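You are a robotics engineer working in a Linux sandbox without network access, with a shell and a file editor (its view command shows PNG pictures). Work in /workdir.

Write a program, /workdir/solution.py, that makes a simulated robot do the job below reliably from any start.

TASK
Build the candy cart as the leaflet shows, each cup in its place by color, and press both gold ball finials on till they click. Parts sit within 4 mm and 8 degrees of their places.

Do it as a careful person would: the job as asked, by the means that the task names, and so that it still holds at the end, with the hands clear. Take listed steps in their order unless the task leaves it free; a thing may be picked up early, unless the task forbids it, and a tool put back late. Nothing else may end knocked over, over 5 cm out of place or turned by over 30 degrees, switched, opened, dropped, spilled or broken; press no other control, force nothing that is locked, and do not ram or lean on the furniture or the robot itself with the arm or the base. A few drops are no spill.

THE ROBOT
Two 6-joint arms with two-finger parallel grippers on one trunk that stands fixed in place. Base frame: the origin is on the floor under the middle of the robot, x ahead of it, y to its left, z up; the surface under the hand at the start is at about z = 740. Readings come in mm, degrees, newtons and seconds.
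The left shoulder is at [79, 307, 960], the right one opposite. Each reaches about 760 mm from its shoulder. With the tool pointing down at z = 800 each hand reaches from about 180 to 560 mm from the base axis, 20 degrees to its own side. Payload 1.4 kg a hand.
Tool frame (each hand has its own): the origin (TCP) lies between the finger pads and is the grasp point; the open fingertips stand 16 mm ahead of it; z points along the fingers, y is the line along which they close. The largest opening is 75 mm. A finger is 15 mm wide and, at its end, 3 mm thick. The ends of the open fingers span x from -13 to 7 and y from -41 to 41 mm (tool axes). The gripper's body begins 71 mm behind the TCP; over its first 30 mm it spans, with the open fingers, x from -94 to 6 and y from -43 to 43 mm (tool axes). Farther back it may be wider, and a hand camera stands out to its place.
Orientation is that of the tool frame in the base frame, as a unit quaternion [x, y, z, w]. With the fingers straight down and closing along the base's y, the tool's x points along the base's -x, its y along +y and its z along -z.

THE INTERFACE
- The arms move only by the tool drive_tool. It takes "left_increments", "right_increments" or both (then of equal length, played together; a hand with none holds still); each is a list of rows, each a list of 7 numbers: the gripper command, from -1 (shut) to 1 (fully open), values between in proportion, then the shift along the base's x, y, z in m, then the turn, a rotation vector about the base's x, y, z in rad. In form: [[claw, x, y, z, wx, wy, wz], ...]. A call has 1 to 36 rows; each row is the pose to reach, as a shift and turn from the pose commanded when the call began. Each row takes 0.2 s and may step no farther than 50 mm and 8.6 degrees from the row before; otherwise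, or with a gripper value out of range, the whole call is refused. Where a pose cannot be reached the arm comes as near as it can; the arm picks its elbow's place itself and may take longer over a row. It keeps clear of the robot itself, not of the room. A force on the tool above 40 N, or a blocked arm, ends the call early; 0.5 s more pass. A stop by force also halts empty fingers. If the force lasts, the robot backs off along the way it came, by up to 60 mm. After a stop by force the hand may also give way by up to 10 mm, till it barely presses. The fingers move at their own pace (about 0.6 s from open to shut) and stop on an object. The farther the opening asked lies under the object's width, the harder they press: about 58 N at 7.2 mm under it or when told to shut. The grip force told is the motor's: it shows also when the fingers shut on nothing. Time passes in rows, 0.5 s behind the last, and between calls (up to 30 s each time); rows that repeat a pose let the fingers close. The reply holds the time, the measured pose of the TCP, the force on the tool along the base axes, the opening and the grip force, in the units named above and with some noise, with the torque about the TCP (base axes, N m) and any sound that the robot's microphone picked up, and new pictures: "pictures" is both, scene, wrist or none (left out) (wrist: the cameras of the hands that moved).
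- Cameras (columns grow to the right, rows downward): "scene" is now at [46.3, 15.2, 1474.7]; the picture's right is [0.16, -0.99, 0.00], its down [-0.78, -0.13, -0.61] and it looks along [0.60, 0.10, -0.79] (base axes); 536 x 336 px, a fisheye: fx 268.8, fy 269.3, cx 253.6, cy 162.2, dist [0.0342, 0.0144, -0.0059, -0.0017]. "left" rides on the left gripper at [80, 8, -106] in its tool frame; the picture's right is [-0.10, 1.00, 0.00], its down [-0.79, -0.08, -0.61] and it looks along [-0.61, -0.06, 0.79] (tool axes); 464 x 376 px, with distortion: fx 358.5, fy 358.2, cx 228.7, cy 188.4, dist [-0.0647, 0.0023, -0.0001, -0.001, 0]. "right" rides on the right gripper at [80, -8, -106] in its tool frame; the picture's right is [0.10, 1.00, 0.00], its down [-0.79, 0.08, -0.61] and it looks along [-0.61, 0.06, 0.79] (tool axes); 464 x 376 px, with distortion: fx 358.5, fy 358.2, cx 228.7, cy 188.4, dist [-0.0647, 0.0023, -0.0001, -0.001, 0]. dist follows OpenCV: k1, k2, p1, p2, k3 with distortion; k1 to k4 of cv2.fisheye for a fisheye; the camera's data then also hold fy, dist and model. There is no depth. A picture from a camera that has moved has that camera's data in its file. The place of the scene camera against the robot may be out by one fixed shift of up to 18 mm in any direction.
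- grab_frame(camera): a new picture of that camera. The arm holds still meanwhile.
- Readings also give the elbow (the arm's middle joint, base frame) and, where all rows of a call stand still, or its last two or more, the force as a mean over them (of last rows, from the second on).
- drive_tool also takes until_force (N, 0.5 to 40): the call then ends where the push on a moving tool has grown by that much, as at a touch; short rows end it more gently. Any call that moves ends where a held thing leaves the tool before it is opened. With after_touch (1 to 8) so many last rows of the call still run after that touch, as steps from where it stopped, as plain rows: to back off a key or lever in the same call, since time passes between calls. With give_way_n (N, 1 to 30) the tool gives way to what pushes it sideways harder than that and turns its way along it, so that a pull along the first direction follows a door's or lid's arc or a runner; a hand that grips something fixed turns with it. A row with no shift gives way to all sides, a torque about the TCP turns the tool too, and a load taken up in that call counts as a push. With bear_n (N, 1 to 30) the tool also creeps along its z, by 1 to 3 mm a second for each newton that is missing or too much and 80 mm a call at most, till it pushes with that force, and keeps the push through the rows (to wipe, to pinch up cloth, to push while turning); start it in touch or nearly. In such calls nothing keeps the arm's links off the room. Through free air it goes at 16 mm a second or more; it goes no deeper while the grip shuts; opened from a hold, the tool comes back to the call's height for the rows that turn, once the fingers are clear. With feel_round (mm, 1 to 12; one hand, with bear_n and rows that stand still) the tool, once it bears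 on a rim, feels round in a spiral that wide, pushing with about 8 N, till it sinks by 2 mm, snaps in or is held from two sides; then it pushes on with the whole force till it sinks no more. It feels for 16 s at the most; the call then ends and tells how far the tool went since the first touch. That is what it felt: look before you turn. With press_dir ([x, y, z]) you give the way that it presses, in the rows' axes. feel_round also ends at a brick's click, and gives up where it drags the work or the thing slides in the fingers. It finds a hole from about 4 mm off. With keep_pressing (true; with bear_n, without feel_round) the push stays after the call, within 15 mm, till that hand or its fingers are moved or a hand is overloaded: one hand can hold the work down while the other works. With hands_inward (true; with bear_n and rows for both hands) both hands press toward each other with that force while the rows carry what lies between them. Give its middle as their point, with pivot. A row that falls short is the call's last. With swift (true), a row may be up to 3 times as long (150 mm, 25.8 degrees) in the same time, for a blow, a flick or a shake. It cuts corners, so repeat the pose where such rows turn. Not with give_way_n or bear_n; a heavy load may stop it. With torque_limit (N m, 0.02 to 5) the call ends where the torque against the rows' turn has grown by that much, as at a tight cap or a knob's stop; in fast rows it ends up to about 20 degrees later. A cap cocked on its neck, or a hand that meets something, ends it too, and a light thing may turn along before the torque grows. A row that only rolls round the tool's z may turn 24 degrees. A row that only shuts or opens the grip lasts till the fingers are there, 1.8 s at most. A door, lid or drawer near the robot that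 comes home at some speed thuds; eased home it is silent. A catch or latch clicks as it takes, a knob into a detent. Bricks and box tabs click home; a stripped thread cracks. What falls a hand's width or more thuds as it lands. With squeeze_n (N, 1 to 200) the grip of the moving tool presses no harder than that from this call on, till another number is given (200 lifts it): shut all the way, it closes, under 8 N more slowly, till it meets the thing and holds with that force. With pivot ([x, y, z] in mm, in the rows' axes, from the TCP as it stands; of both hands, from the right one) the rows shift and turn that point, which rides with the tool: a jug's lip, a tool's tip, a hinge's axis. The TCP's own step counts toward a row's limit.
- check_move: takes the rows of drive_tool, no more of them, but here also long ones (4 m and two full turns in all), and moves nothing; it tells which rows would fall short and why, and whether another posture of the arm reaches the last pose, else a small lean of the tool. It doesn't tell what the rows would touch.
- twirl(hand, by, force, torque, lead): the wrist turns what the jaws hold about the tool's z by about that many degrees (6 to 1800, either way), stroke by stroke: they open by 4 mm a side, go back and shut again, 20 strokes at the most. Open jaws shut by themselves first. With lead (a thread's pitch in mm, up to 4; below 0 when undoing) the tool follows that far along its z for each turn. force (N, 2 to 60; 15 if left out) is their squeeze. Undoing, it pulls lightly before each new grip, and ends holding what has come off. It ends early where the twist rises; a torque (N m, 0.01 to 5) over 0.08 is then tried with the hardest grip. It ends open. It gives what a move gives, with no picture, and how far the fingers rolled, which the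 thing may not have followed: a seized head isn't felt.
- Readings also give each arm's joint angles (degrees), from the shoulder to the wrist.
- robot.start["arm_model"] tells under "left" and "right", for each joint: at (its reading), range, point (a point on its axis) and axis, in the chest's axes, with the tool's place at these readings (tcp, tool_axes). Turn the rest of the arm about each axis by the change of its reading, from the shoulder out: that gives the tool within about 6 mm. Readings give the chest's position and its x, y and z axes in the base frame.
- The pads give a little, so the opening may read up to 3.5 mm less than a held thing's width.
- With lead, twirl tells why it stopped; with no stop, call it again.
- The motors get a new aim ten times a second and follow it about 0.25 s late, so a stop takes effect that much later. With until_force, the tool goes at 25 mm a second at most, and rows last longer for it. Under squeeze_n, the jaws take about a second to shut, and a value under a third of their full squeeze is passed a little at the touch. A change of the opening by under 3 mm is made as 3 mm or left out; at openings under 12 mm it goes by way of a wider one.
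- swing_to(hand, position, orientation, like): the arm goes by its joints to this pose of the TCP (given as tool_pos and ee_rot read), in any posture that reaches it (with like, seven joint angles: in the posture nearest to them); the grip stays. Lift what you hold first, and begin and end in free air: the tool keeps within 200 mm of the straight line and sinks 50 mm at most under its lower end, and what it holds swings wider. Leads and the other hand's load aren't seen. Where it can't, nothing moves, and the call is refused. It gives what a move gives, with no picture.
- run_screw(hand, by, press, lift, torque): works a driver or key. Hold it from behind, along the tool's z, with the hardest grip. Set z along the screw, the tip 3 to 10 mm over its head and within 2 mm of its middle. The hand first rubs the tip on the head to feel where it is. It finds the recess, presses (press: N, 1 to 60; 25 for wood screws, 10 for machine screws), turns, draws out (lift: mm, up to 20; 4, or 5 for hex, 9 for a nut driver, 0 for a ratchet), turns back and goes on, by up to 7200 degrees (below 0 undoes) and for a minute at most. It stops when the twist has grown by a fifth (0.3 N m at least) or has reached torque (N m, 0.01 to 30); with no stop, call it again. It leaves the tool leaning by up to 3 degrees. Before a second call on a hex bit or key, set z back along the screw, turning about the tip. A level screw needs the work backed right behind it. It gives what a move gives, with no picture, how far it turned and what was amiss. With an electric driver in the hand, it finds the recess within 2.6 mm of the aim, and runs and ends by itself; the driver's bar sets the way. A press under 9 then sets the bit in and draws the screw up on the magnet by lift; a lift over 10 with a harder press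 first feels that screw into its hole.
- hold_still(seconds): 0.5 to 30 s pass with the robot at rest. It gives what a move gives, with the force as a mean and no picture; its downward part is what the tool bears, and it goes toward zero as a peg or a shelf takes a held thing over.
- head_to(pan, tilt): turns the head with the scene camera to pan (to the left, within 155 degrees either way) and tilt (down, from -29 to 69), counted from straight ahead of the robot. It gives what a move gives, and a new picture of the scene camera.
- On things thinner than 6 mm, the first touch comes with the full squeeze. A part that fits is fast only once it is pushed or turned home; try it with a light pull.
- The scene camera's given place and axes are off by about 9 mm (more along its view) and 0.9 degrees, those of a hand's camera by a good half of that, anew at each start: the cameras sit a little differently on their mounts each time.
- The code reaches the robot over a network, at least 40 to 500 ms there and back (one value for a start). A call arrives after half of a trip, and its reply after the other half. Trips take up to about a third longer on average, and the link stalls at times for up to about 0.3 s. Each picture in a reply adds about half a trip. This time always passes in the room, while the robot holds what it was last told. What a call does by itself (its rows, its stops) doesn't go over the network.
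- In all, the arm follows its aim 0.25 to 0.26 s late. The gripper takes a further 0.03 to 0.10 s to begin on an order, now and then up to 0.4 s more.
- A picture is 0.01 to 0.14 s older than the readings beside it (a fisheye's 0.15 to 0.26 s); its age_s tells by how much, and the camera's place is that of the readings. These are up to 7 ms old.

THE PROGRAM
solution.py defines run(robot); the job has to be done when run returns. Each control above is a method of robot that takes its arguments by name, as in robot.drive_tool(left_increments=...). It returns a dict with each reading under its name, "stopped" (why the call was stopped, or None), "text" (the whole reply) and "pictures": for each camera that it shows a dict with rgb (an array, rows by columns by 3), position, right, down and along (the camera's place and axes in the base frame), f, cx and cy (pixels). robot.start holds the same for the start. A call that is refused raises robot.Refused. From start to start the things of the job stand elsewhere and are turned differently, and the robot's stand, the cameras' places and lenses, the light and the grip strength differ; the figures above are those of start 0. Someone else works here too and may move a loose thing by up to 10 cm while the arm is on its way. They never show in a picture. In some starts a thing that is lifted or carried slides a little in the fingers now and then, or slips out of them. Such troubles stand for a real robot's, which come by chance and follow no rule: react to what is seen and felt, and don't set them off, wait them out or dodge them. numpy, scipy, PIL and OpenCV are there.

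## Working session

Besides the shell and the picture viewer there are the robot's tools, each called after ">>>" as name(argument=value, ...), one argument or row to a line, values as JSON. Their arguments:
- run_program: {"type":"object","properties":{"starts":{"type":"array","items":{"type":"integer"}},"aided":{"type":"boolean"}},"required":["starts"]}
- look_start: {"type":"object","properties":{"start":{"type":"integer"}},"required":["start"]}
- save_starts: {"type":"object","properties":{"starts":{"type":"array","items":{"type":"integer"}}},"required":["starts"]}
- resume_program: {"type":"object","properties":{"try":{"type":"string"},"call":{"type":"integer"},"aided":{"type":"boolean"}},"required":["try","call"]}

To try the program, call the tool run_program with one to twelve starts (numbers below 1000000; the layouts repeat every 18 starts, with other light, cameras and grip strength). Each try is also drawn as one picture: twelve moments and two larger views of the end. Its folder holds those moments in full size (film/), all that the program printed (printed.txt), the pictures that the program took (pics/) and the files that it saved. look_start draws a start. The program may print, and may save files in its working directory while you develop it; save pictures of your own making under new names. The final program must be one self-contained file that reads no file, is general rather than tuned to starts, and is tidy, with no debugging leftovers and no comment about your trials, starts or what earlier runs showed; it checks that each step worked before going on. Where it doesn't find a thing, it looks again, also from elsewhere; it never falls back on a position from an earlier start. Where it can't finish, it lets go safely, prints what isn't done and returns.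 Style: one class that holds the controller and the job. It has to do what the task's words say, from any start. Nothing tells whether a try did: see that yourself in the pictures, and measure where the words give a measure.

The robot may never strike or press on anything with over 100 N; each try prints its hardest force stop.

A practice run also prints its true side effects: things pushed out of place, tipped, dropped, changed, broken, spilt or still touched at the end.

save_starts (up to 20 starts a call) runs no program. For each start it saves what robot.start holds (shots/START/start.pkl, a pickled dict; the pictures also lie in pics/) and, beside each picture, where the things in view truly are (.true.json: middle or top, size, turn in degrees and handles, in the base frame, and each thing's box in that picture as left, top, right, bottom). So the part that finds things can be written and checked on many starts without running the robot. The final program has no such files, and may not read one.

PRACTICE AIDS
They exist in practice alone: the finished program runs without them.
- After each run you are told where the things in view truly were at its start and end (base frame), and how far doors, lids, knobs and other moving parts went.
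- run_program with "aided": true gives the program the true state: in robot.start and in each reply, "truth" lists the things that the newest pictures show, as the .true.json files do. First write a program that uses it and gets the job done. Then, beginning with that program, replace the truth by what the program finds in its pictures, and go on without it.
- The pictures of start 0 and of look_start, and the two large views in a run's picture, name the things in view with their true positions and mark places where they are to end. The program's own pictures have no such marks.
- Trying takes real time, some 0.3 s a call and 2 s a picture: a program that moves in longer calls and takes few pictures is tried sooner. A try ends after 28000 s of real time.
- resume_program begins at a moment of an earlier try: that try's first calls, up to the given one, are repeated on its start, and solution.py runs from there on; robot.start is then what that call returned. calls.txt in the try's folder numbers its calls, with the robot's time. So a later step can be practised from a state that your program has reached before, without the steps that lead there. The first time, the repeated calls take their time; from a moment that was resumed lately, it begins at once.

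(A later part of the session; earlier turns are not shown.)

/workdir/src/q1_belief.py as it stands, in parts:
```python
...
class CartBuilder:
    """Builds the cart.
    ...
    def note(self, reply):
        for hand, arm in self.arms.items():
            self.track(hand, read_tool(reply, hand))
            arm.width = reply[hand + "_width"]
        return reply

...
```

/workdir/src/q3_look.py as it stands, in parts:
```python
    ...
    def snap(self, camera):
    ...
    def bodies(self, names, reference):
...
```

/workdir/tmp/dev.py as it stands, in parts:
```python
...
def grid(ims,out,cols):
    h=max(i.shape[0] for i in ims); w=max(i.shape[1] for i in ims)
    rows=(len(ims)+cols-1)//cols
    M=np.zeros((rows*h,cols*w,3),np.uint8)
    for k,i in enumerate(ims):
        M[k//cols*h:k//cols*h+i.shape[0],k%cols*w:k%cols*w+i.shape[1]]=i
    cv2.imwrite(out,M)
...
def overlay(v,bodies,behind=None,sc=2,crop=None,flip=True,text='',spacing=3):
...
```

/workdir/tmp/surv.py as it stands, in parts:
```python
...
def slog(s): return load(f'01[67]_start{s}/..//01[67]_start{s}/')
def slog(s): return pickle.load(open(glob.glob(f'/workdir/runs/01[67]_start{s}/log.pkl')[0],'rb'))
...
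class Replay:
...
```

```bash
cd /workdir && cat src/p5_arm.py src/q*.py
```

```text
# ---------------------------------------------------------------- the arms

HANDS = ("left", "right")
JOINTS = [0, 1, 3, 4, 5, 6]
FAR = 60.0


def read_tool(reply, hand):
    return pose(reply[hand + "_tool_pos"], Rotation.from_quat(reply[hand + "_ee_rot"]).as_matrix())


def chain(mounts, postures):
    """The frames of the six links and of the tool, for each row of joint angles."""
    frames, frame = [], SAME
    for mount, angles in zip(mounts, np.radians(np.atleast_2d(postures)).T):
        spin = np.tile(SAME, (len(angles), 1, 1))
        spin[:, 0, 0] = spin[:, 1, 1] = np.cos(angles)
        spin[:, 1, 0], spin[:, 0, 1] = np.sin(angles), -np.sin(angles)
        frame = frame @ mount @ spin
        frames.append(frame)
    return np.stack(frames + [frame @ mounts[6]], 1)


def bends(arm, tools):
    """The six angles by which an arm of the drawn size is bent when its tool is at these frames."""
    wrist = tools[:, :3, :3] @ arm.wrist + tools[:, :3, 3] - arm.foot
    swing = np.arctan2(wrist[:, 1], wrist[:, 0])
    outward = np.c_[np.cos(swing), np.sin(swing), np.zeros(len(swing))]
    across, along = tools[:, :3, 0], tools[:, :3, 2]
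    pitch = np.arctan2((along * outward).sum(1), -along[:, 2])
    side = np.arcsin(np.clip(outward[:, 0] * along[:, 1] - outward[:, 1] * along[:, 0], -1, 1))
    inward = -np.cos(pitch)[:, None] * outward - np.sin(pitch)[:, None] * Z
    roll = np.arctan2((across * np.cross(along, inward)).sum(1), (across * inward).sum(1))
    offset, upper, fore, link = arm.lengths
    out, up = norm(wrist[:, :2], axis=1) - offset - link * np.sin(pitch), wrist[:, 2] + link * np.cos(pitch)
    span = np.hypot(out, up)
    elbow = np.arccos(np.clip((upper ** 2 + fore ** 2 - span ** 2) / (2 * upper * fore), -1, 1))
    shoulder = np.arctan2(up, out) + np.arccos(np.clip((upper ** 2 + span ** 2 - fore ** 2) / (2 * upper * span), -1, 1))
    return np.degrees(np.c_[swing, shoulder, elbow, pitch - shoulder - elbow, side, roll])


def solve(arm, mounts, tools):
    """Joint angles for these tool frames, and how many degrees they keep from the joints' ends (below 0: out of reach)."""
    aims = tools = np.reshape(tools, (-1, 4, 4))
    middle = arm.limits.mean(1)
    for _ in range(4):
        postures = wrap(arm.start + arm.signs * (bends(arm, aims) - arm.bent) - middle) + middle
        miss = inv(chain(mounts, postures)[:, 6]) @ tools
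        aims = aims @ miss
    room = np.minimum(postures - arm.limits[:, 0], arm.limits[:, 1] - postures).min(1)
    return postures, np.where(norm(miss[:, :3, 3], axis=1) < 1, room, -99)


def make_arm(start, hand):
    """An arm's chain of mounts, and balls that enclose it as (link, place on the link, radius)."""
    model, chest = start["arm_model"][hand], pose(start["chest position"], np.transpose(start["chest axes"]))
    posture, points = np.array(model["at"])[JOINTS], carry(chest, model["point"])[JOINTS]
    axes = unit(np.array(model["axis"])[JOINTS] @ chest[:3, :3].T)
    tool = chest @ pose(model["tcp"], Rotation.from_matrix(np.transpose(model["tool_axes"])).as_matrix())
    links = [pose(point) @ aligning(Z, axis) for point, axis in zip(points, axes)]
    mounts = [inv(a) @ b @ turn(Z, -angle) for a, b, angle in zip([SAME] + links, links + [tool], [*posture, 0])]
    _, shoulder, elbow, knuckle, motor, housing = points
    wrist, foot = housing + axes[5] * (axes[5] @ (motor - housing)), np.r_[points[0, :2], shoulder[2]]
    arm = SimpleNamespace(mounts=mounts, start=posture, limits=np.array(model["range"])[JOINTS], foot=foot,
                          wrist=carry(inv(tool), wrist), lengths=norm(np.diff([foot, shoulder, elbow, knuckle, wrist], axis=0), axis=1))
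    arm.bent = bends(arm, tool[None])[0]
    arm.signs = np.sign(np.diag(wrap(bends(arm, chain(mounts, posture + np.eye(6))[:, 6]) - arm.bent)))
    rise = np.cross(unit(knuckle - elbow), axes[2])
    balls = [(1, shoulder + part * (elbow - shoulder), 46) for part in np.linspace(0, 1, 6)]
    balls += [(2, elbow + part * (knuckle - elbow) + 60 * (1 - part) * rise, 46) for part in np.linspace(0, 1, 7)]
    balls += [(3, wrist + 1.3 * (motor - wrist), 42), (3, (knuckle + motor) / 2, 42), (3, wrist, 40)]
    arm.balls = [(link, carry(inv(links[link]), point), radius) for link, point, radius in balls]
    arm.balls += [(6, (x, y, -80), 22) for x in (-76, -44, -12) for y in (-32, 0, 32)]
    arm.balls += [(6, (-44, 0, -135), 36), (6, (-44, 0, -108), 36), (6, (5, 0, -128), 14), (6, (30, 0, -124), 14),
                  (6, (55, 0, -120), 15), (6, (86, 0, -114), 27)]
    return arm


def finger_points(opening):
    """Points over both fingers, close enough together that no part of the kit slips between them."""
    sections = finger_sections(opening)[::-1]
    points = []
    for z in (15.3, 14, 10, 5, 0, -6, -12, -19, -27, -36, -46, -58):
        corners = np.array([[np.interp(-z, -sections[:, 0, 2], values) for values in corner.T] for corner in sections.transpose(1, 0, 2)])
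        count = int(np.ceil((corners[1, 0] - corners[0, 0]) / 9)) + 1
        points += [np.linspace(corners[2], corners[3], count), np.linspace(corners[0], corners[1], count)[::2]]
    points = np.vstack(points)
    return np.vstack([points, points * [1, -1, 1]])


def carriage_balls(opening):
    return [(6, (x, side * (opening / 2 + 10), -68), 17) for x in (-78, -55, -32, -9) for side in (-1, 1)]


def clearance(points, radii, blocks):
    """For each row of balls, the least distance to any block (FAR at the most)."""
    flat, sizes = points.reshape(-1, 3), np.broadcast_to(radii, points.shape[:2]).ravel()
    least, low, high = np.full(len(flat), FAR), flat.T - sizes - FAR / 2, flat.T + sizes + FAR / 2
    lowest, highest = low.min(1, initial=1e9), high.max(1, initial=-1e9)
    for frame, (a, b, c, corner, puff) in blocks:
        extent = np.abs(frame[:3, :3]) @ [a + corner, b + corner, c] + puff
        first, last = frame[:3, 3] - extent, frame[:3, 3] + extent
        if (first < highest).all() and (last > lowest).all():
            near = np.flatnonzero((low[2] < last[2]) & (high[1] > first[1]) & (low[1] < last[1]))
            near = near[(high[0, near] > first[0]) & (low[0, near] < last[0])]
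            x, y, z = (np.abs((flat[near] - frame[:3, 3]) @ frame[:3, :3]) - [a, b, c]).T
            side = np.hypot(np.maximum(x, 0), np.maximum(y, 0)) + np.minimum(np.maximum(x, y), 0) - corner
            distance = np.hypot(np.maximum(side, 0), np.maximum(z, 0)) + np.minimum(np.maximum(side, z), 0)
            least[near] = np.minimum(least[near], distance - puff - sizes[near])
    return least.reshape(points.shape[:2]).min(1, initial=FAR)


# ---------------------------------------------------------------- the job

LINK_DOUBT = [spread(3, (0.8, 0.8, 1))] + [spread(0.5, (0.2, 0.2, offset)) for offset in (1.2, 1.2, 2.5, 2.5, 2.5)]
JOLT = spread(0.8, 0.15)
LAG = np.array([0.22, 0.8, 0.6, 0.45, 0.38, 0.42])


class CartBuilder:
    """Builds the cart.

    Links, cameras and things are nodes of one tree, whose frames a Kalman filter keeps up to date
    from the pictures. So each look both finds things and calibrates the arm that took it.
    """

    def __init__(self, robot):
        self.robot, self.nodes, self.cov = robot, {}, np.zeros((0, 0))
        self.arms = {hand: make_arm(robot.start, hand) for hand in HANDS}
        for hand, arm in self.arms.items():
            for k, doubt in enumerate(LINK_DOUBT):
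                self.add((hand, k), (hand, k - 1) if k else None, arm.mounts[k], doubt)
            self.add(hand, (hand, 5), arm.mounts[6], JOLT)
            arm.camera = inv(read_tool(robot.start, hand)) @ make_view(robot.start["pictures"][hand]).frame
            self.add((hand, "camera"), hand, arm.camera, spread(3, 0.5))
            arm.posture, arm.aim, arm.opening, arm.lag = arm.start, arm.start, 75.0, np.array([-LAG, LAG])
        self.note(robot.start)

    # ------------------------------------------------------------ where things are

    def add(self, name, parent, frame, doubt, kind=None):
        """Enters a node, or starts it afresh."""
        slot = self.nodes[name].slot if name in self.nodes else slice(len(self.cov), len(self.cov) + 6)
        self.cov = np.pad(self.cov, (0, max(slot.stop - len(self.cov), 0)))
        self.cov[slot], self.cov[:, slot] = 0, 0
        self.cov[slot, slot] = doubt
        self.nodes[name] = SimpleNamespace(parent=parent, frame=frame, spin=SAME, slot=slot, kind=kind)

    def things(self):
        return [name for name, node in self.nodes.items() if node.kind]

    def lineage(self, name):
        """The nodes from the room down to this one, each with its frame in the base."""
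        if name is None:
            return []
        node = self.nodes[name]
        line = self.lineage(node.parent)
        return line + [(node, (line[-1][1] @ line[-1][0].spin if line else SAME) @ node.frame)]

    def where(self, name, reference=None):
        frame = SAME if name is None else self.lineage(name)[-1][1]
        return frame if reference is None else inv(self.where(reference)) @ frame

    def sensitivity(self, name, reference):
        """How steps of all nodes move one node against another."""
        rows, back = np.zeros((6, len(self.cov))), inv(self.where(name))
        for sign, end in ((1, name), (-1, reference)):
            for node, frame in self.lineage(end):
                rows[:, node.slot] += sign * adjoint(back @ frame)
        return rows

    def doubt(self, name, reference):
        rows = self.sensitivity(name, reference)
        return rows @ self.cov @ rows.T

    def loosen(self, name, doubt):
        self.cov[self.nodes[name].slot, self.nodes[name].slot] += doubt

    def correct(self, name, reference, frame, noise, left=0.0):
        """Takes in a node's measured frame against another; `left` is the doubt that the measurement left over."""
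        before = self.doubt(name, reference) + noise
        gain = self.cov @ self.sensitivity(name, reference).T @ inv(before)
        steps = gain @ step_between(self.where(name, reference), frame)
        self.cov -= gain @ (before - left) @ gain.T
        self.cov = (self.cov + self.cov.T) / 2
        for node in self.nodes.values():
            node.frame = moved(node.frame, steps[node.slot])

    def hand_to(self, name, parent):
        """From now on the thing goes with this parent."""
        node, change = self.nodes[name], np.eye(len(self.cov))
        change[node.slot] = self.sensitivity(name, parent)
        node.frame, node.parent = self.where(name, parent), parent
        self.cov = change @ self.cov @ change.T

    def track(self, hand, tool):
        """Takes in a reading of the tool's frame. What the calibration misses changes as the arm moves."""
        arm, node = self.arms[hand], self.nodes[hand]
        posture = solve(arm, arm.mounts, tool)[0][0]
        kept = np.exp(-norm(posture - arm.posture) / 60)
        node.frame = moved(arm.mounts[6], kept * step_between(arm.mounts[6], node.frame))
        self.cov[node.slot] *= kept
        self.cov[:, node.slot] *= kept
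        self.loosen(hand, (1 - kept ** 2) * JOLT)
        arm.posture = posture
        for k, angle in enumerate(posture):
            self.nodes[hand, k].spin = turn(Z, angle)

    def note(self, reply):
        for hand, arm in self.arms.items():
            self.track(hand, read_tool(reply, hand))
            arm.width = reply[hand + "_width"]
        return reply

    def mounts(self, hand):
        return [self.nodes[hand, k].frame for k in range(6)] + [self.nodes[hand].frame]

    def postures(self, hand, tools):
        return solve(self.arms[hand], self.mounts(hand), tools)

    # ------------------------------------------------------------ moving an arm

    def divide(self, hand, postures, mm, degrees):
        """The postures after the first, with more between them so that no step is longer than given."""
        tools, fine = chain(self.arms[hand].mounts, postures)[:, 6], []
        for k, (a, b) in enumerate(zip(postures, postures[1:])):
            far, turned = gap(tools[k], tools[k + 1])
            count = int(np.ceil(max(far / mm, turned / degrees, np.abs(b - a).max() / degrees, 0.1)))
            fine += list(np.linspace(a, b, count + 1)[1:])
        return fine

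    def send(self, hand, aims, **options):
        """Commands joint angles row by row. Returns the last reply, and whether the arm was held up."""
        arm = self.arms[hand]
        aims = self.divide(hand, [arm.aim] + self.divide(hand, [arm.aim] + list(aims), 46, 8), 49, 8.5)
        for first in range(0, len(aims), 36):
            start, *tools = chain(arm.mounts, [arm.aim] + aims[first:first + 36])[:, 6]
            rows = [[arm.opening / 37.5 - 1, *(tool - start)[:3, 3] / 1000, *turn_vector(tool @ inv(start))] for tool in tools]
            reply = self.note(self.robot.drive_tool(**{hand + "_increments": rows}, pictures="none", **options))
            reply["halted"] = reply["stopped"] or any("out of reach" in key for key in reply)
            arm.aim = arm.posture if reply["halted"] else aims[first:first + 36][-1]
            if reply["halted"]:
                break
        return reply

    def follow(self, hand, postures, pace=40.0, free=True, **options):
        """Runs through postures, each joint commanded ahead by as much as its friction makes it lag."""
        arm = self.arms[hand]
        aim, last, run, aims = arm.aim, arm.posture, np.zeros(6), []
        for posture in self.divide(hand, [arm.posture] + list(postures), pace, min(7, pace / 4)):
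            step = np.where(np.abs(posture - last) > 0.05, posture - last, 0)
            aim = np.where(step != 0, posture + np.where(step > 0, arm.lag[1], arm.lag[0]), aim)
            last, run = last + step, np.where(step * run < 0, step, run + step)
            aims.append(aim)
        reply = self.send(hand, aims + aims[-1:], **options)
        if free and not reply["halted"]:
            sure = np.array([run < -0.5, run > 0.5]) * (0.5 if pace < 10 else 0.15)
            arm.lag = arm.lag + sure * (np.clip(aim - arm.posture, -4, 4) - arm.lag)
        return reply

    def set_fingers(self, hand, opening, squeeze=200):
        arm = self.arms[hand]
        arm.opening = float(np.clip(opening, 0, 75))
        return self.send(hand, [arm.aim] * (4 if opening else 8), squeeze_n=squeeze)

    # ------------------------------------------------------------ looking

    def snap(self, camera):
        view = make_view(self.robot.grab_frame(camera=camera)["pictures"][camera])
        view.camera = (camera, "camera")
        if camera in HANDS:
            self.track(camera, view.frame @ inv(self.arms[camera].camera))
        elif view.camera not in self.nodes or gap(view.frame, self.where(view.camera))[1] > 5:
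            self.add(view.camera, None, view.frame, spread(9, 0.8))
        return view

    def family(self, name):
        """A thing and all things that go with it."""
        return [name] + [member for other in self.things() if self.nodes[other].parent == name for member in self.family(other)]

    def bodies(self, names, reference):
        bodies = []
        for name in names:
            frame = self.where(name, reference)
            if name in HANDS:
                bodies += [(FINGERS[side], frame @ shift(y=side * self.arms[name].width / 2)) for side in FINGERS]
            else:
                bodies.append((self.nodes[name].kind.mesh, frame))
        return bodies

    def shape(self, name):
        return GRIPPER if name in HANDS else self.nodes[name].kind

    def in_view(self, view, name):
        shape = self.shape(name)
        centre = carry(self.where(name, view.camera), shape.middle)
        return (np.abs(centre[:2]) < centre[2] * view.size / (2 * view.f) + 1.3 * shape.radius).all()

    def scenery(self, view, skip=()):
        """A drawing of what the picture should show, without the skipped things. The arms only hide what is behind them."""
        names = [name for name in (*self.things(), *HANDS) if name not in skip and self.in_view(view, name)]
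        drawn = render(view, self.bodies(names, view.camera))
        drawn.names = [name for name in names for _ in range(2 if name in HANDS else 1)]
        for hand in HANDS:
            points, radii = self.outline(hand, self.arms[hand].posture, self.arms[hand].width, fingers=False)
            for point, radius in zip(carry(inv(self.where(view.camera)), points[0]), radii):
                if point[2] > radius + 15:
                    disc = np.zeros(view.valid.shape, np.uint8)
                    cv2.circle(disc, project(view, point).astype(int).tolist(), int(view.f * radius / point[2]), 1, -1)
                    np.maximum(drawn.near, disc / np.float32(point[2] - radius / 2), out=drawn.near)
        return drawn

    def observe(self, view, name, slack=0.0):
        """Fits a thing to a picture and, if it is found, takes the result in. `slack` is doubt to be added for the try.

        Returns True where it was found, False where it is missing, and None where the picture can't tell.
        """
        shape, guess = self.shape(name), self.where(name, view.camera)
        centre = carry(guess, shape.middle)
        ray, pixel = guess[:3, :3].T @ unit(centre), norm(centre) / view.f
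        size = min(shape.radius, 120) / pixel
        noise = spread(np.hypot(shape.rough, 0.25 * pixel), np.degrees((0.3 + shape.rough / pixel / 2) / size))
        noise[:3, :3] += np.outer(ray, ray) * (np.hypot(0.5, shape.rough / pixel / 2) * norm(centre) / size) ** 2
        cov = self.doubt(name, view.camera) + noise + slack
        search = min(2.5 * np.sqrt(np.trace(cov[:3, :3]) - ray @ cov[:3, :3] @ ray) / pixel, 60)
        twist = cov[3:, 3:] @ ray / np.sqrt(ray @ cov[3:, 3:] @ ray)
        names = self.family(name) if search > 8 and name not in HANDS else [name]
        parts, behind = self.bodies(names, name), self.scenery(view, names)
        starts = [guess @ turn(k * twist) for k in ((0, -1.2, 1.2) if norm(twist) * size > 4 else (0,))]
        result = max((fit(view, parts, guess, cov, behind, search * (search > 2.5), start) for start in starts), key=merit)
        if search > 8 and result.count:
            result = fit(view, parts, guess, cov, behind, 3, result.frame)
        self.report(view, name, result, search)
        if result.count < 20:
            return None
        if merit(result) < 0.42:
            return False
        self.loosen(name, slack)
        self.correct(name, view.camera, result.frame, noise, result.cov)
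        return True

    def report(self, *_):
        pass

    def shown(self, view):
        """The things that the picture should show, the largest first."""
        drawn = self.scenery(view)
        owners = np.searchsorted(drawn.firsts, drawn.face[drawn.face > 0], "right") - 1
        areas = np.bincount(owners, minlength=len(drawn.names))
        return [drawn.names[k] for k in np.argsort(-areas) if areas[k] > 60 and drawn.names[k] not in HANDS]

    # ------------------------------------------------------------ planning

    def outline(self, hand, postures, opening, fingers=True):
        """Balls that enclose an arm at these postures: their places and their radii."""
        links, places, radii = map(np.array, zip(*self.arms[hand].balls, *carriage_balls(opening)))
        if fingers:
            points = finger_points(opening)
            links, places, radii = np.r_[links, [6] * len(points)], np.vstack([places, points]), np.r_[radii, np.zeros(len(points))]
        frames = chain(self.mounts(hand), postures)
        return np.concatenate([places[links == k] @ frames[:, k, :3, :3].transpose(0, 2, 1) + frames[:, k, None, :3, 3]
                               for k in np.unique(links)], 1), radii
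```

```bash
cd /workdir && cat tmp/dev.py tmp/surv.py tmp/mock.py tmp/x_survey.py tmp/build.py; cat tmp/layouts.py; cat runs/016_start0/*.txt | head -60; ls runs/016_start0
```

```text
import sys,pickle,glob,json,time,os
for _f in sorted(glob.glob('/workdir/src/p*_*.py')): exec(compile(open(_f).read(),_f,'exec'))
open('/workdir/tmp/_cls.py','w').write(''.join(open(f).read() for f in sorted(glob.glob('/workdir/src/q*_*.py')))); exec(compile(open('/workdir/tmp/_cls.py').read(),'/workdir/tmp/_cls.py','exec'))
np.set_printoptions(precision=2,suppress=True,linewidth=170)
def load(run):
    return pickle.load(open(glob.glob(f'/workdir/runs/{run}*/log.pkl')[0],'rb'))
_c={}
def pics(run):
    if run not in _c:
        st,log=load(run); _c[run]=[r for r in log if r.get('pictures')]
    return _c[run]
def V(run,k,cam=None):
    r=pics(run)[k]; cam=cam or list(r['pictures'])[0]
    v=make_view(r['pictures'][cam]); v.reply=r; v.cam=cam
    if cam!='scene':
        v.tool=pose(r[cam+'_tool_pos'],Rotation.from_quat(r[cam+'_ee_rot']).as_matrix()); v.width=r[cam+'_width']
    return v
def grid(ims,out,cols):
    h=max(i.shape[0] for i in ims); w=max(i.shape[1] for i in ims)
    rows=(len(ims)+cols-1)//cols
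    M=np.zeros((rows*h,cols*w,3),np.uint8)
    for k,i in enumerate(ims):
        M[k//cols*h:k//cols*h+i.shape[0],k%cols*w:k%cols*w+i.shape[1]]=i
    cv2.imwrite(out,M)
def bright(im,g=0.75):
    return (255*np.clip(im/np.percentile(im,99.7),0,1)**g).astype(np.uint8)
def rectify(v,frame,x0,x1,y0,y1,sc=4,step=10,cam=None):
    """plane z=0 of frame (world)"""
    xs=np.arange(x0,x1,1/sc); ys=np.arange(y1,y0,-1/sc)
    P=np.stack([*np.meshgrid(xs,ys),np.zeros((len(ys),len(xs)))],-1)
    uv=project(v,carry((inv(v.frame)@frame) if cam is None else cam@frame,P)).astype(np.float32)
    im=np.ascontiguousarray(bright(cv2.remap(v.image,uv,None,cv2.INTER_CUBIC))[...,::-1])
    for x in range(int(np.ceil(x0/step))*step,int(x1),step):
        for y in range(int(np.ceil(y0/step))*step,int(y1),step):
            c=(int((x-x0)*sc),int((y1-y)*sc)); cv2.circle(im,c,1,(255,0,0) if x and y else (0,0,255),-1)
        if x%(2*step)==0: cv2.putText(im,str(x),(int((x-x0)*sc)-10,12),0,0.4,(0,255,255),1)
    for y in range(int(np.ceil(y0/step))*step,int(y1),step):
        if y%(2*step)==0: cv2.putText(im,str(y),(0,int((y1-y)*sc)+4),0,0.4,(0,255,255),1)
    return im
def overlay(v,bodies,behind=None,sc=2,crop=None,flip=True,text='',spacing=3):
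    e=visible_edges(v,bodies,render(v,bodies,behind),spacing)
    im=np.ascontiguousarray(cv2.resize(bright(v.image),None,fx=sc,fy=sc,interpolation=cv2.INTER_CUBIC)[...,::-1])
    uv=project(v,e.spots)
    if len(uv):
        pl,stg=edge_peaks(v,e,3); hit=(stg*np.exp(-0.5*pl**2)).max(1)
        for p,h in zip(uv,hit):
            cv2.circle(im,tuple(np.round(((p+0.5)*sc-0.5)*16).astype(int)),12,(255,255,0) if h>0.35 else (0,0,255),-1,cv2.LINE_AA,4)
        if crop is not None:
            lo=np.maximum(uv.min(0)-crop,0)*sc; hi=(uv.max(0)+crop)*sc
            im=im[int(lo[1]):int(hi[1]),int(lo[0]):int(hi[0])]
    if flip and getattr(v,'cam','')!='scene': im=im[::-1,::-1]
    im=np.ascontiguousarray(im)
    cv2.putText(im,text,(3,14),0,0.5,(0,255,255),1)
    return im
def darkmask(v,thr=0.30):
    """hide fingers: big dark component touching the bottom"""
    g=cv2.GaussianBlur(v.image,(0,0),1.5); lum=g.mean(2); sat=(g.max(2)-g.min(2))
    m=((lum<thr*np.percentile(lum,90)+12)&(sat<0.2*lum+4)).astype(np.uint8)
    m=cv2.morphologyEx(m,cv2.MORPH_OPEN,np.ones((7,7))); m[-50:]=1; m[:120]=0
    n,l=cv2.connectedComponents(m); m=(l==l[-1,200]).astype(np.uint8)
    v.valid=v.valid&~(cv2.dilate(m,np.ones((9,9)))>0)
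    return v
def refine(build,P,free,obs,iters=5,sig=3.0,verbose=True):
    """obs: list of dict(view, frame(cam), behind, cov). build(P)->mesh or list of meshes"""
    P=dict(P); P0=dict(P)
    for it in range(iters):
        ms=build(P); ms=ms if isinstance(ms,list) else [ms]
        D=[]
        for k in free:
            Q=dict(P); Q[k]+=0.02; m2=build(Q); m2=m2 if isinstance(m2,list) else [m2]
            assert all(len(a.points)==len(b.points) for a,b in zip(ms,m2)),k
            D.append([(b.points-a.points)/0.02 for a,b in zip(ms,m2)])
        n=len(free); H=np.eye(n)/sig**2; g=np.array([P0[k]-P[k] for k in free])/sig**2; back=[]; sc=[]
        for o in obs:
            v=o['view']; mi=o.get('mesh',0); m=ms[mi]; o.setdefault('guess',o['frame']); S=inv(o.get('cov',spread(20,6)))
            r=fit(v,[(m,np.eye(4))],o['frame'],o.get('cov',spread(20,6)),o.get('behind')); o['frame']=r.frame; sc.append(r.score)
            b=[(m,o['frame'])]; e=visible_edges(v,b,render(v,b,o.get('behind')),2.0)
            if len(e.spots)<8: back.append(None); continue
            pl,stg=edge_peaks(v,e,4); miss,w=match_weights(pl,stg,2.0 if it<iters-2 else 1.0)
            Jp=edge_jacobian(v,o['frame'],carry(inv(o['frame']),e.spots),e.normals)
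            en=m.ends[e.edges]
            Jd=np.array([((d[mi][en[:,0]]*(1-e.part[:,None])+d[mi][en[:,1]]*e.part[:,None])*Jp[:,:3]).sum(1) for d in D]).T
            A=(Jp.T*w)@Jp+S; Bm=(Jp.T*w)@Jd; a=(Jp.T*w)@miss+S@step_between(o['frame'],o['guess'])
            H+=(Jd.T*w)@Jd-Bm.T@inv(A)@Bm; g+=(Jd.T*w)@miss-Bm.T@inv(A)@a; back.append((A,Bm,a))
        d=np.linalg.solve(H,g)
        for k,x in zip(free,d): P[k]+=x
        for o,bk in zip(obs,back):
            if bk: o['frame']=moved(o['frame'],np.linalg.solve(bk[0],bk[2]-bk[1]@d))
    if verbose:
        print('scores',np.round(sc,2)); print(' '.join(f'{k}={P[k]:.2f}({s:.2f})' for k,s in zip(free,np.sqrt(np.diag(inv(H))))))
    return P
UPX=turn(X,90)   # outline (x,z), thickness along -y
UPY=turn(Z,90)@turn(X,90)  # outline (y,z), thickness along x
from dev import *
def slog(s): return load(f'01[67]_start{s}/..//01[67]_start{s}/')
def slog(s): return pickle.load(open(glob.glob(f'/workdir/runs/01[67]_start{s}/log.pkl')[0],'rb'))
def truth(st,log):
    T={}
    for r in [st]+log:
        for t in r.get('truth',[]): T[(t['name'],tuple(np.round(np.array(t['centre'])/6)))]=t
    L=[]
    for t in T.values():
        if not any(u['name']==t['name'] and norm(np.subtract(u['centre'],t['centre']))<8 for u in L): L.append(t)
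    G=lambda n:[t for t in L if n in t['name']]
    F=lambda t,z,dx=0,dy=0:shift(*t['centre'][:2],z)@turn(Z,t['yaw']+dy)@shift(dx)
    W={}
    w=np.mean([t['centre'] for t in G('cart wheel')],0); W['rack']=shift(w[0],w[1],758)
    W['deck']=F(G('deck')[0],806,23); W['canopy']=F(G('canopy')[0],757.3); W['stand']=F(G('chalk')[0],758); W['cradle']=F(G('cart handle')[0],740)
    lf=[t for t in G('leaflet') if abs(t['centre'][1])<350][0]; W['leaflet']=F(lf,740,-80,90)
    for c in('teal','orange','purple'): W[c]=F(G(c+' candy')[0],740)
    for k,t in enumerate(G('axle pin')): W[f'pin {k+1}']=F(t,740) if t['centre'][2]>750 else F(t,746.4)@turn(Y,90)@shift(z=-14.5)
    for k,t in enumerate(G('finial')): W[f'ball {k+1}']=F(t,740)
    return W
class Replay:
    def __init__(s,st,log): s.start=st; s.log=log; s.k=0
    def grab_frame(s,camera): return s.log[s.k]
FLAT=lambda mm,deg:spread((mm,mm,0.1),(0.05,0.05,deg))
Q=turn(Z,-90)
RACKED={'wheel 1':('rack',shift(0,52,33)@Q),'wheel 2':('rack',shift(0,-52,33)@Q),'rail 1':('rack',shift(60)@Q),'rail 2':('rack',shift(120)@Q),'upright 1':('rack',shift(185,45)@Q),'upright 2':('rack',shift(185,-45)@Q),'board':('stand',SAME),'handle':('cradle',shift(z=21))}
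def populate(b,W,mm=8,deg=2,noise=1):
    for n,T in W.items(): b.add(n,None,moved(T,noise*np.random.randn(6)*[mm,mm,0,0,0,deg/57]*.7),FLAT(mm,deg),KINDS[n.split()[0]])
    for n,(p,T) in RACKED.items(): b.add(n,p,T,spread(.7,(1,13 if 'wheel' in n else .5,.5)),KINDS[n.split()[0]])
if __name__=='__main__':
  for s in map(int,sys.argv[1:]):
    st,log=slog(s); W=truth(st,log); R=Replay(st,log); b=CartBuilder(R); np.random.seed(s); populate(b,W); t=time.time(); ims=[]; views=[]
    def rep(v,n,r,search): print(f'{n}:{r.score:.2f}/{r.count}/{r.strain:.0f}/s{search:.0f}',end=' ')
    if len(sys.argv)==2: b.report=rep
    for R.k,r in enumerate(log):
        b.note(r); c=list(r['pictures'])[0]; v=b.snap(c); v.cam=c
        for n in ([c] if c in HANDS else [])+b.shown(v): b.observe(v,n)
        if len(sys.argv)==2:
            print(); ims.append(overlay(v,b.bodies(b.things()+list(HANDS),v.camera),sc=1 if c!='scene' else .55))
    E={n:step_between(W[n],b.where(n))*[1,1,1,57.3,57.3,57.3] for n in W}
    print(s,round(time.time()-t),len(W),{n:(b.where(n)[:2,3]-W[n][:2,3]).round(1).tolist() for n in W if n not in('teal','purple')})
    pickle.dump((b.nodes,b.cov,b.arms),open(f'w{s}.pkl','wb'))
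    if ims: grid(ims,'a.png',4)
"""kinematic mock of the robot, no pictures"""
import pickle,sys,numpy as np
class Refused(Exception): pass
class Mock:
    Refused=Refused
    def __init__(s,S,start):
        s.S=S; s.start=start; s.arms={h:S['make_arm'](start,h) for h in S['HANDS']}
        s.T={h:S['chain'](a.mounts,a.start)[0,6] for h,a in s.arms.items()}; s.w={h:75. for h in s.T}; s.calls=0; s.rows=0
    def reply(s):
        r={'stopped':None,'text':'','pictures':{},'t':s.rows*.2}
        for h,T in s.T.items():
            r[h+'_tool_pos']=T[:3,3].copy(); r[h+'_ee_rot']=s.S['Rotation'].from_matrix(T[:3,:3]).as_quat(); r[h+'_width']=s.w[h]; r[h+'_ft_force']=[0,0,0]; r[h+'_mean force']=[0,0,0]
        s.calls+=1; return r
    def drive_tool(s,left_increments=None,right_increments=None,**k):
        for h,rows in (('left',left_increments),('right',right_increments)):
            if rows is None: continue
            assert 1<=len(rows)<=36; T0=s.T[h]; s.rows+=len(rows)
            for row in rows:
                assert -1<=row[0]<=1
                T=s.S['turn'](np.array(row[4:]))@T0; T[:3,3]=T0[:3,3]+np.array(row[1:4])*1000
                d,a=s.S['gap'](s.T[h],T); assert d<=50 and a<=8.6,(d,a)
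                s.T[h]=T; s.w[h]=(row[0]+1)*37.5
        return s.reply()
    def head_to(s,**k): return s.reply()
    def grab_frame(s,**k): return {'pictures':{},'stopped':None,'text':''}
    def hold_still(s,**k): return s.reply()
if __name__=='__main__':
    S={}; exec(compile(open('/workdir/solution.py').read(),'/workdir/solution.py','exec'),S)
    for k in sys.argv[1:]:
        m=Mock(S,pickle.load(open(f'/workdir/shots/{k}/start.pkl','rb'))); S['run'](m); print(k,m.calls,m.rows)
def stance(arm, side, swing, reach, height, tilt, lean=0, roll=0):
    return shift(*arm.foot[:2]) @ turn(Z, -side * swing) @ shift(reach, 0, height) @ turn(X, side*lean) @ turn(Y, -tilt) @ DOWN @ turn(Z, side * roll)
PARK=(-60,230,990,0)
SURVEY={'left':[(-5,260,935,-15,0,0),(10,365,965,0,-8,20),(42,380,960,0,10,-15),(66,290,935,-12,0,10),(33,230,935,-18,-8,-10)],
'right':[(-25,225,935,-18,0,10),(-15,370,965,0,-8,20),(18,400,950,2,0,-20),(48,380,960,0,10,10),(62,260,935,-15,0,10),(22,200,935,-20,0,-20)]}
def run(robot):
    import pickle
    b=CartBuilder(robot); log=[]
    try:
        for side,h in ((1,'left'),(-1,'right')):
            q,room=b.postures(h,stance(b.arms[h],side,*PARK)); b.follow(h,q)
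        log.append(b.note(robot.head_to(pan=0,tilt=55)))
        for side,h in ((1,'left'),(-1,'right')):
            for s in SURVEY[h]+[PARK]:
                q,room=b.postures(h,stance(b.arms[h],side,*s)); assert room[0]>0,(s,room)
                r=b.follow(h,q)
                if r['halted']: print('halted',h,s,r['text'])
                if s!=PARK: log.append({**r,**robot.grab_frame(camera=h)})
        for side,h in ((1,'left'),(-1,'right')): b.follow(h,b.postures(h,stance(b.arms[h],side,-100,230,990,0))[0])
        robot.head_to(pan=0,tilt=-25)
    finally:
        pickle.dump((robot.start,log),open('log.pkl','wb'))
import glob,sys
src=''.join(open(f).read() for f in sorted(glob.glob('/workdir/src/[pq]*_*.py')))
if len(sys.argv)>1: src+='\n\n'+open(sys.argv[1]).read()
compile(src,'solution.py','exec')
open('/workdir/solution.py','w').write(src); print(len(src.splitlines()),'lines')
import json,glob,numpy as np,cv2
def things(s):
    out=[]
    for f in sorted(glob.glob(f'/workdir/shots/{s}/pics/*.true.json')):
        d=json.load(open(f)); d=d if isinstance(d,list) else d.get('things',d)
        for t in d:
            if not any(t['name']==u['name'] and np.allclose(t['centre'],u['centre'],atol=3) for u in out): out.append(t)
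    return out
if __name__=='__main__':
    ims=[]; sc=0.42
    names=set()
    for s in range(18):
        im=np.full((int(850*sc),int(1200*sc),3),255,np.uint8)
        P=lambda p:(int((580-p[1])*sc),int((850-p[0])*sc))
        for y in (300,-300):
            for r in (480,610): cv2.circle(im,P((60,y)),int(r*sc),(210,210,210),1)
        for x in range(200,900,100): cv2.line(im,P((x,20)),P((x,-20)),(150,150,150),1)
        for t in things(s):
            n=t['name']; names.add(n); c=np.array(t['centre'][:2]); a=np.radians(t['yaw']); L,W,H=t['size']
            if 'wheel' in n and 'cart' in n: W=16
            if 'handle' in n and 'cart' in n: L,W=18,103
            u=np.array([np.cos(a),np.sin(a)]); v=np.array([-u[1],u[0]])
            col=(0,0,0)
            for k,cc in (('teal',(150,150,0)),('orange',(0,130,255)),('purple',(200,0,150)),('pin ',(0,0,255)),('axle',(0,0,255)),('finial',(0,180,200)),('canopy',(180,100,255)),('deck',(0,90,160))):
                if k in n+' ': col=cc
            if 'deck' in n:
                o=c+23*u
                for (x0,x1,y0,y1) in ((-107,107,-48,48),(24,36,-82,82),(-153,-107,30,36),(-153,-107,-36,-30)):
                    cv2.polylines(im,[np.array([P(o+x*u+y*v) for x,y in ((x0,y0),(x1,y0),(x1,y1),(x0,y1))])],True,col,1)
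            elif 'cup' in n or 'finial' in n or 'axle' in n: cv2.circle(im,P(c),int(L/2*sc+1),col,-1)
            else: cv2.polylines(im,[np.array([P(c+i*L/2*u+j*W/2*v) for i,j in ((1,1),(-1,1),(-1,-1),(1,-1))])],True,col,1)
        cv2.putText(im,str(s),(5,20),0,0.7,(0,0,255),2); cv2.rectangle(im,(0,0),(im.shape[1]-1,im.shape[0]-1),(0,0,0),1)
        ims.append(im[:int(720*sc)])
    from show import grid
    grid(ims,'/workdir/tmp/a.png',4); print(names)
1 2.7 s drive_tool
2 5.5 s drive_tool
3 6.8 s head_to
4 9.4 s drive_tool
5 9.6 s grab_frame
6 11.7 s drive_tool
7 11.8 s grab_frame
8 13.9 s drive_tool
9 14.0 s grab_frame
10 16.5 s drive_tool
11 16.6 s grab_frame
12 19.2 s drive_tool
13 19.3 s grab_frame
14 22.8 s drive_tool
15 25.3 s drive_tool
16 25.4 s grab_frame
17 27.3 s drive_tool
18 27.4 s grab_frame
19 29.5 s drive_tool
20 29.6 s grab_frame
21 32.4 s drive_tool
22 32.5 s grab_frame
23 34.4 s drive_tool
24 34.6 s grab_frame
25 37.7 s drive_tool
26 37.8 s grab_frame
27 41.1 s drive_tool
28 43.1 s drive_tool
29 45.2 s drive_tool
30 47.2 s head_to
calls.txt
film
film.png
log.pkl
pics
printed.txt
solution.py
```

View /workdir/start0/pics/000_scene.png

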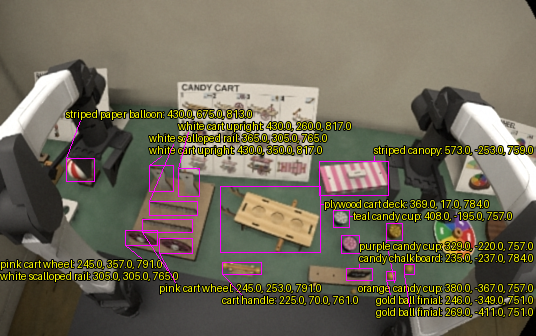

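```bash
cd /workdir/tmp && python3 layouts.py
```

```text
{'striped paper balloon', 'gold axle pin', 'white cart upright', 'plywood cart deck', 'orange candy cup', 'candy chalkboard', 'cart handle', 'gold ball finial', 'pink cart wheel', 'teal candy cup', 'purple candy cup', 'white scalloped rail', 'white bearing disc', 'striped canopy'}
```

View /workdir/tmp/a.png

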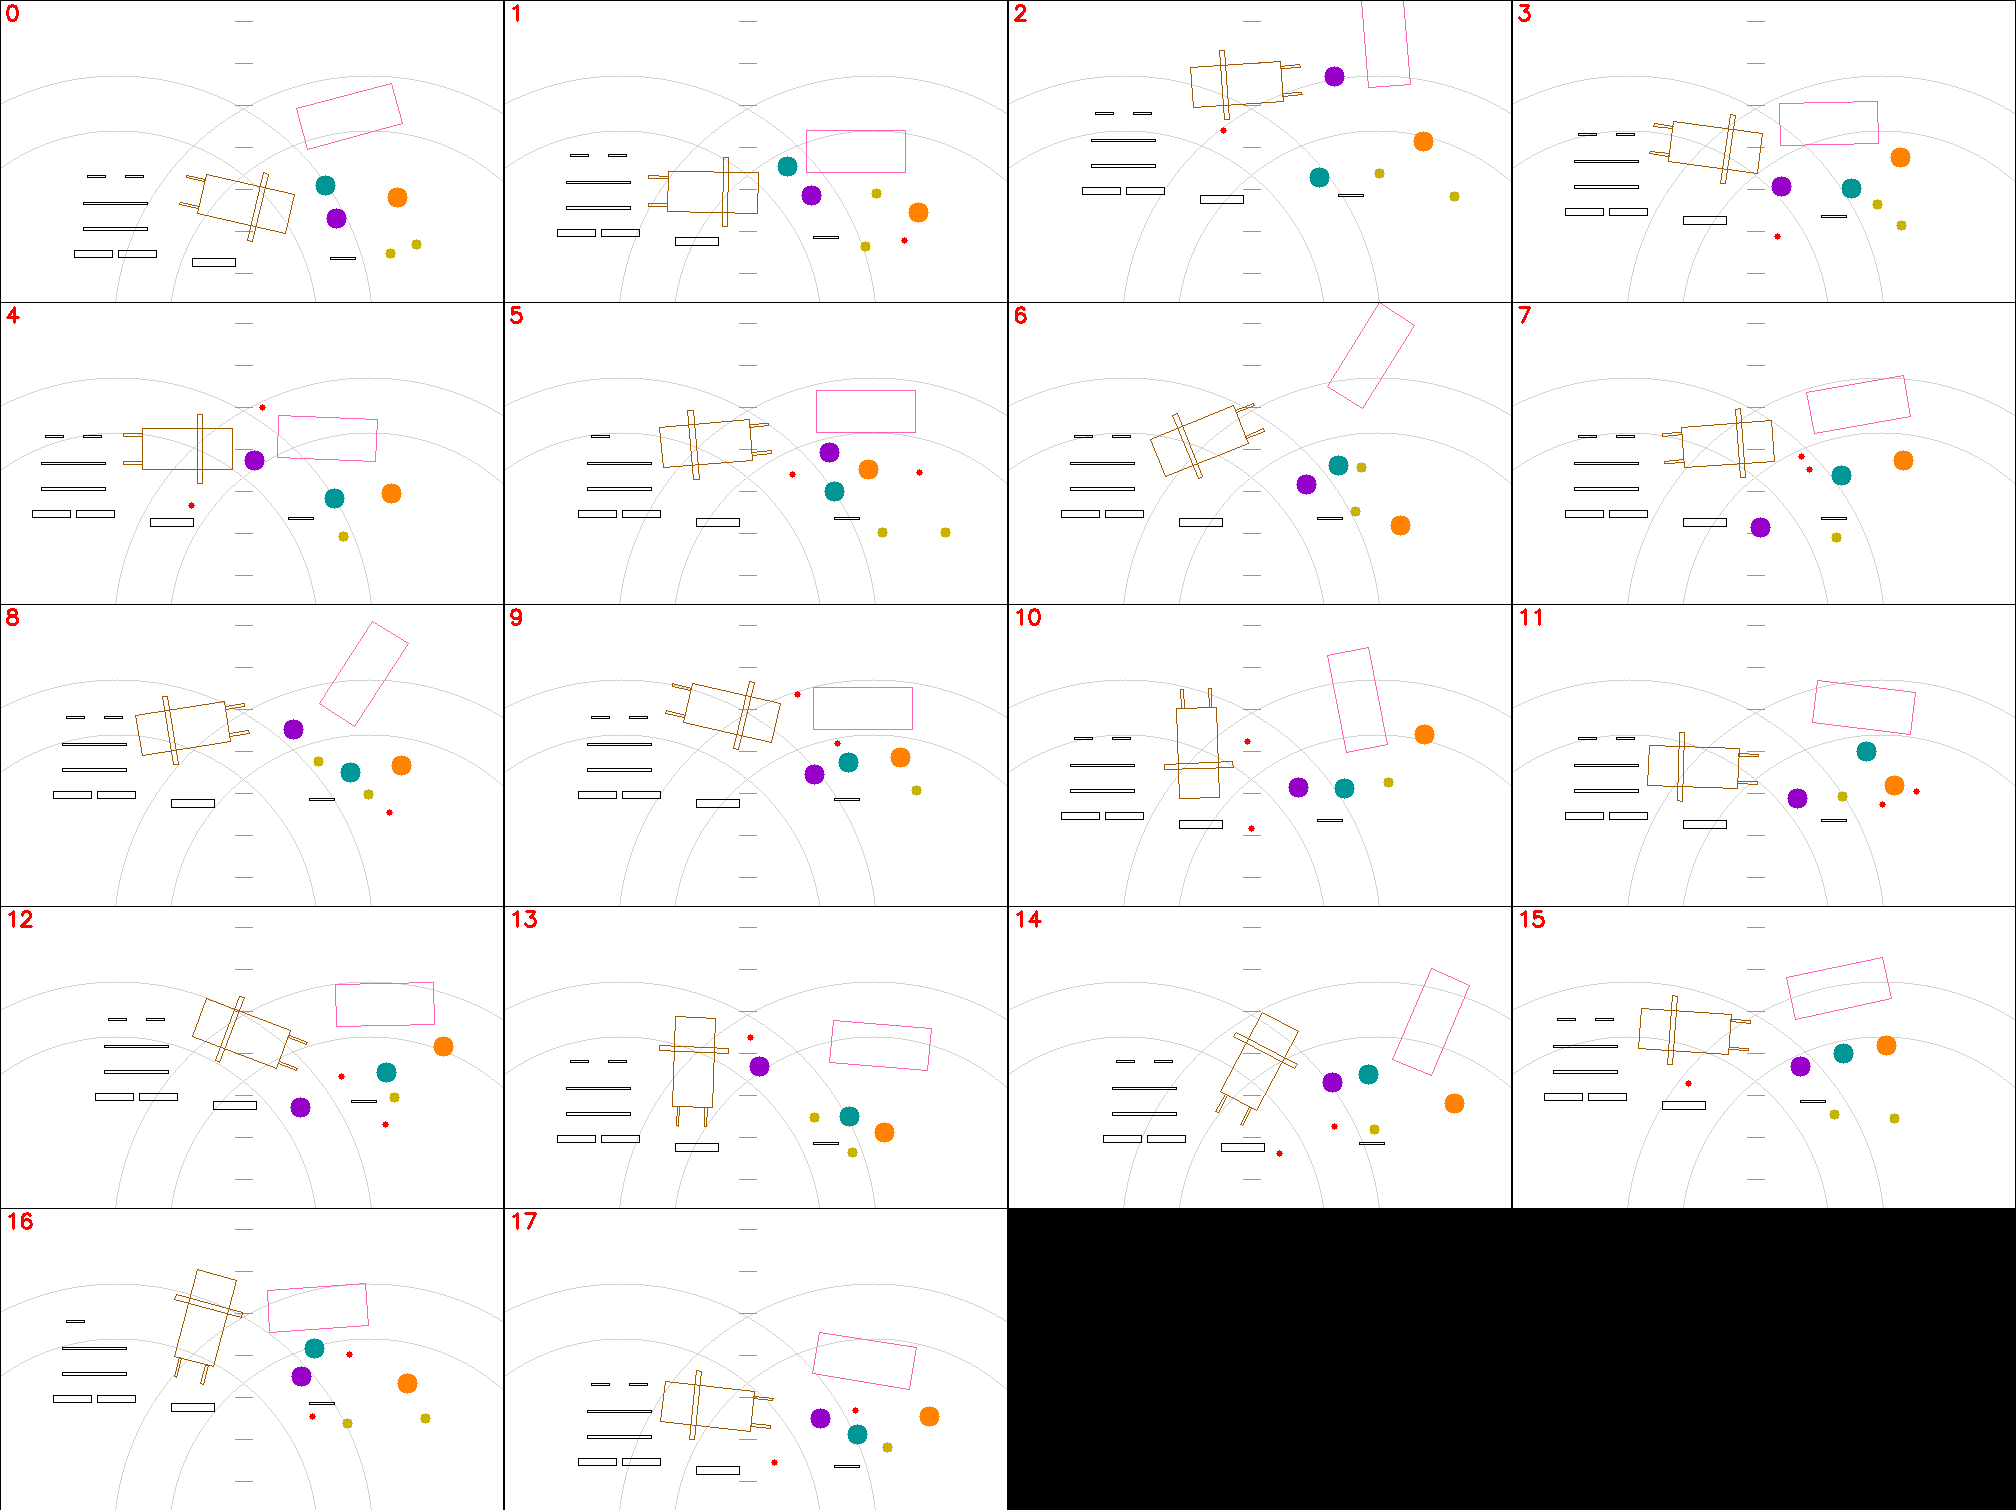

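```bash
cd /workdir/tmp && cat > t.py <<'E'
from surv import *
ims=[]
for s in (0,3,7,11):
    st,log=slog(s); R=Replay(st,log); b=CartBuilder(R)
    for R.k in (2,7):
        r=log[R.k]; b.note(r); c=list(r['pictures'])[0]; v=b.snap(c); v.cam=c
        im=overlay(v,b.bodies([c],v.camera),sc=2,flip=False)
        ims.append(im[300:])
grid(ims,'a.png',2)
E
python3 t.py
```

```text
(no output)
```

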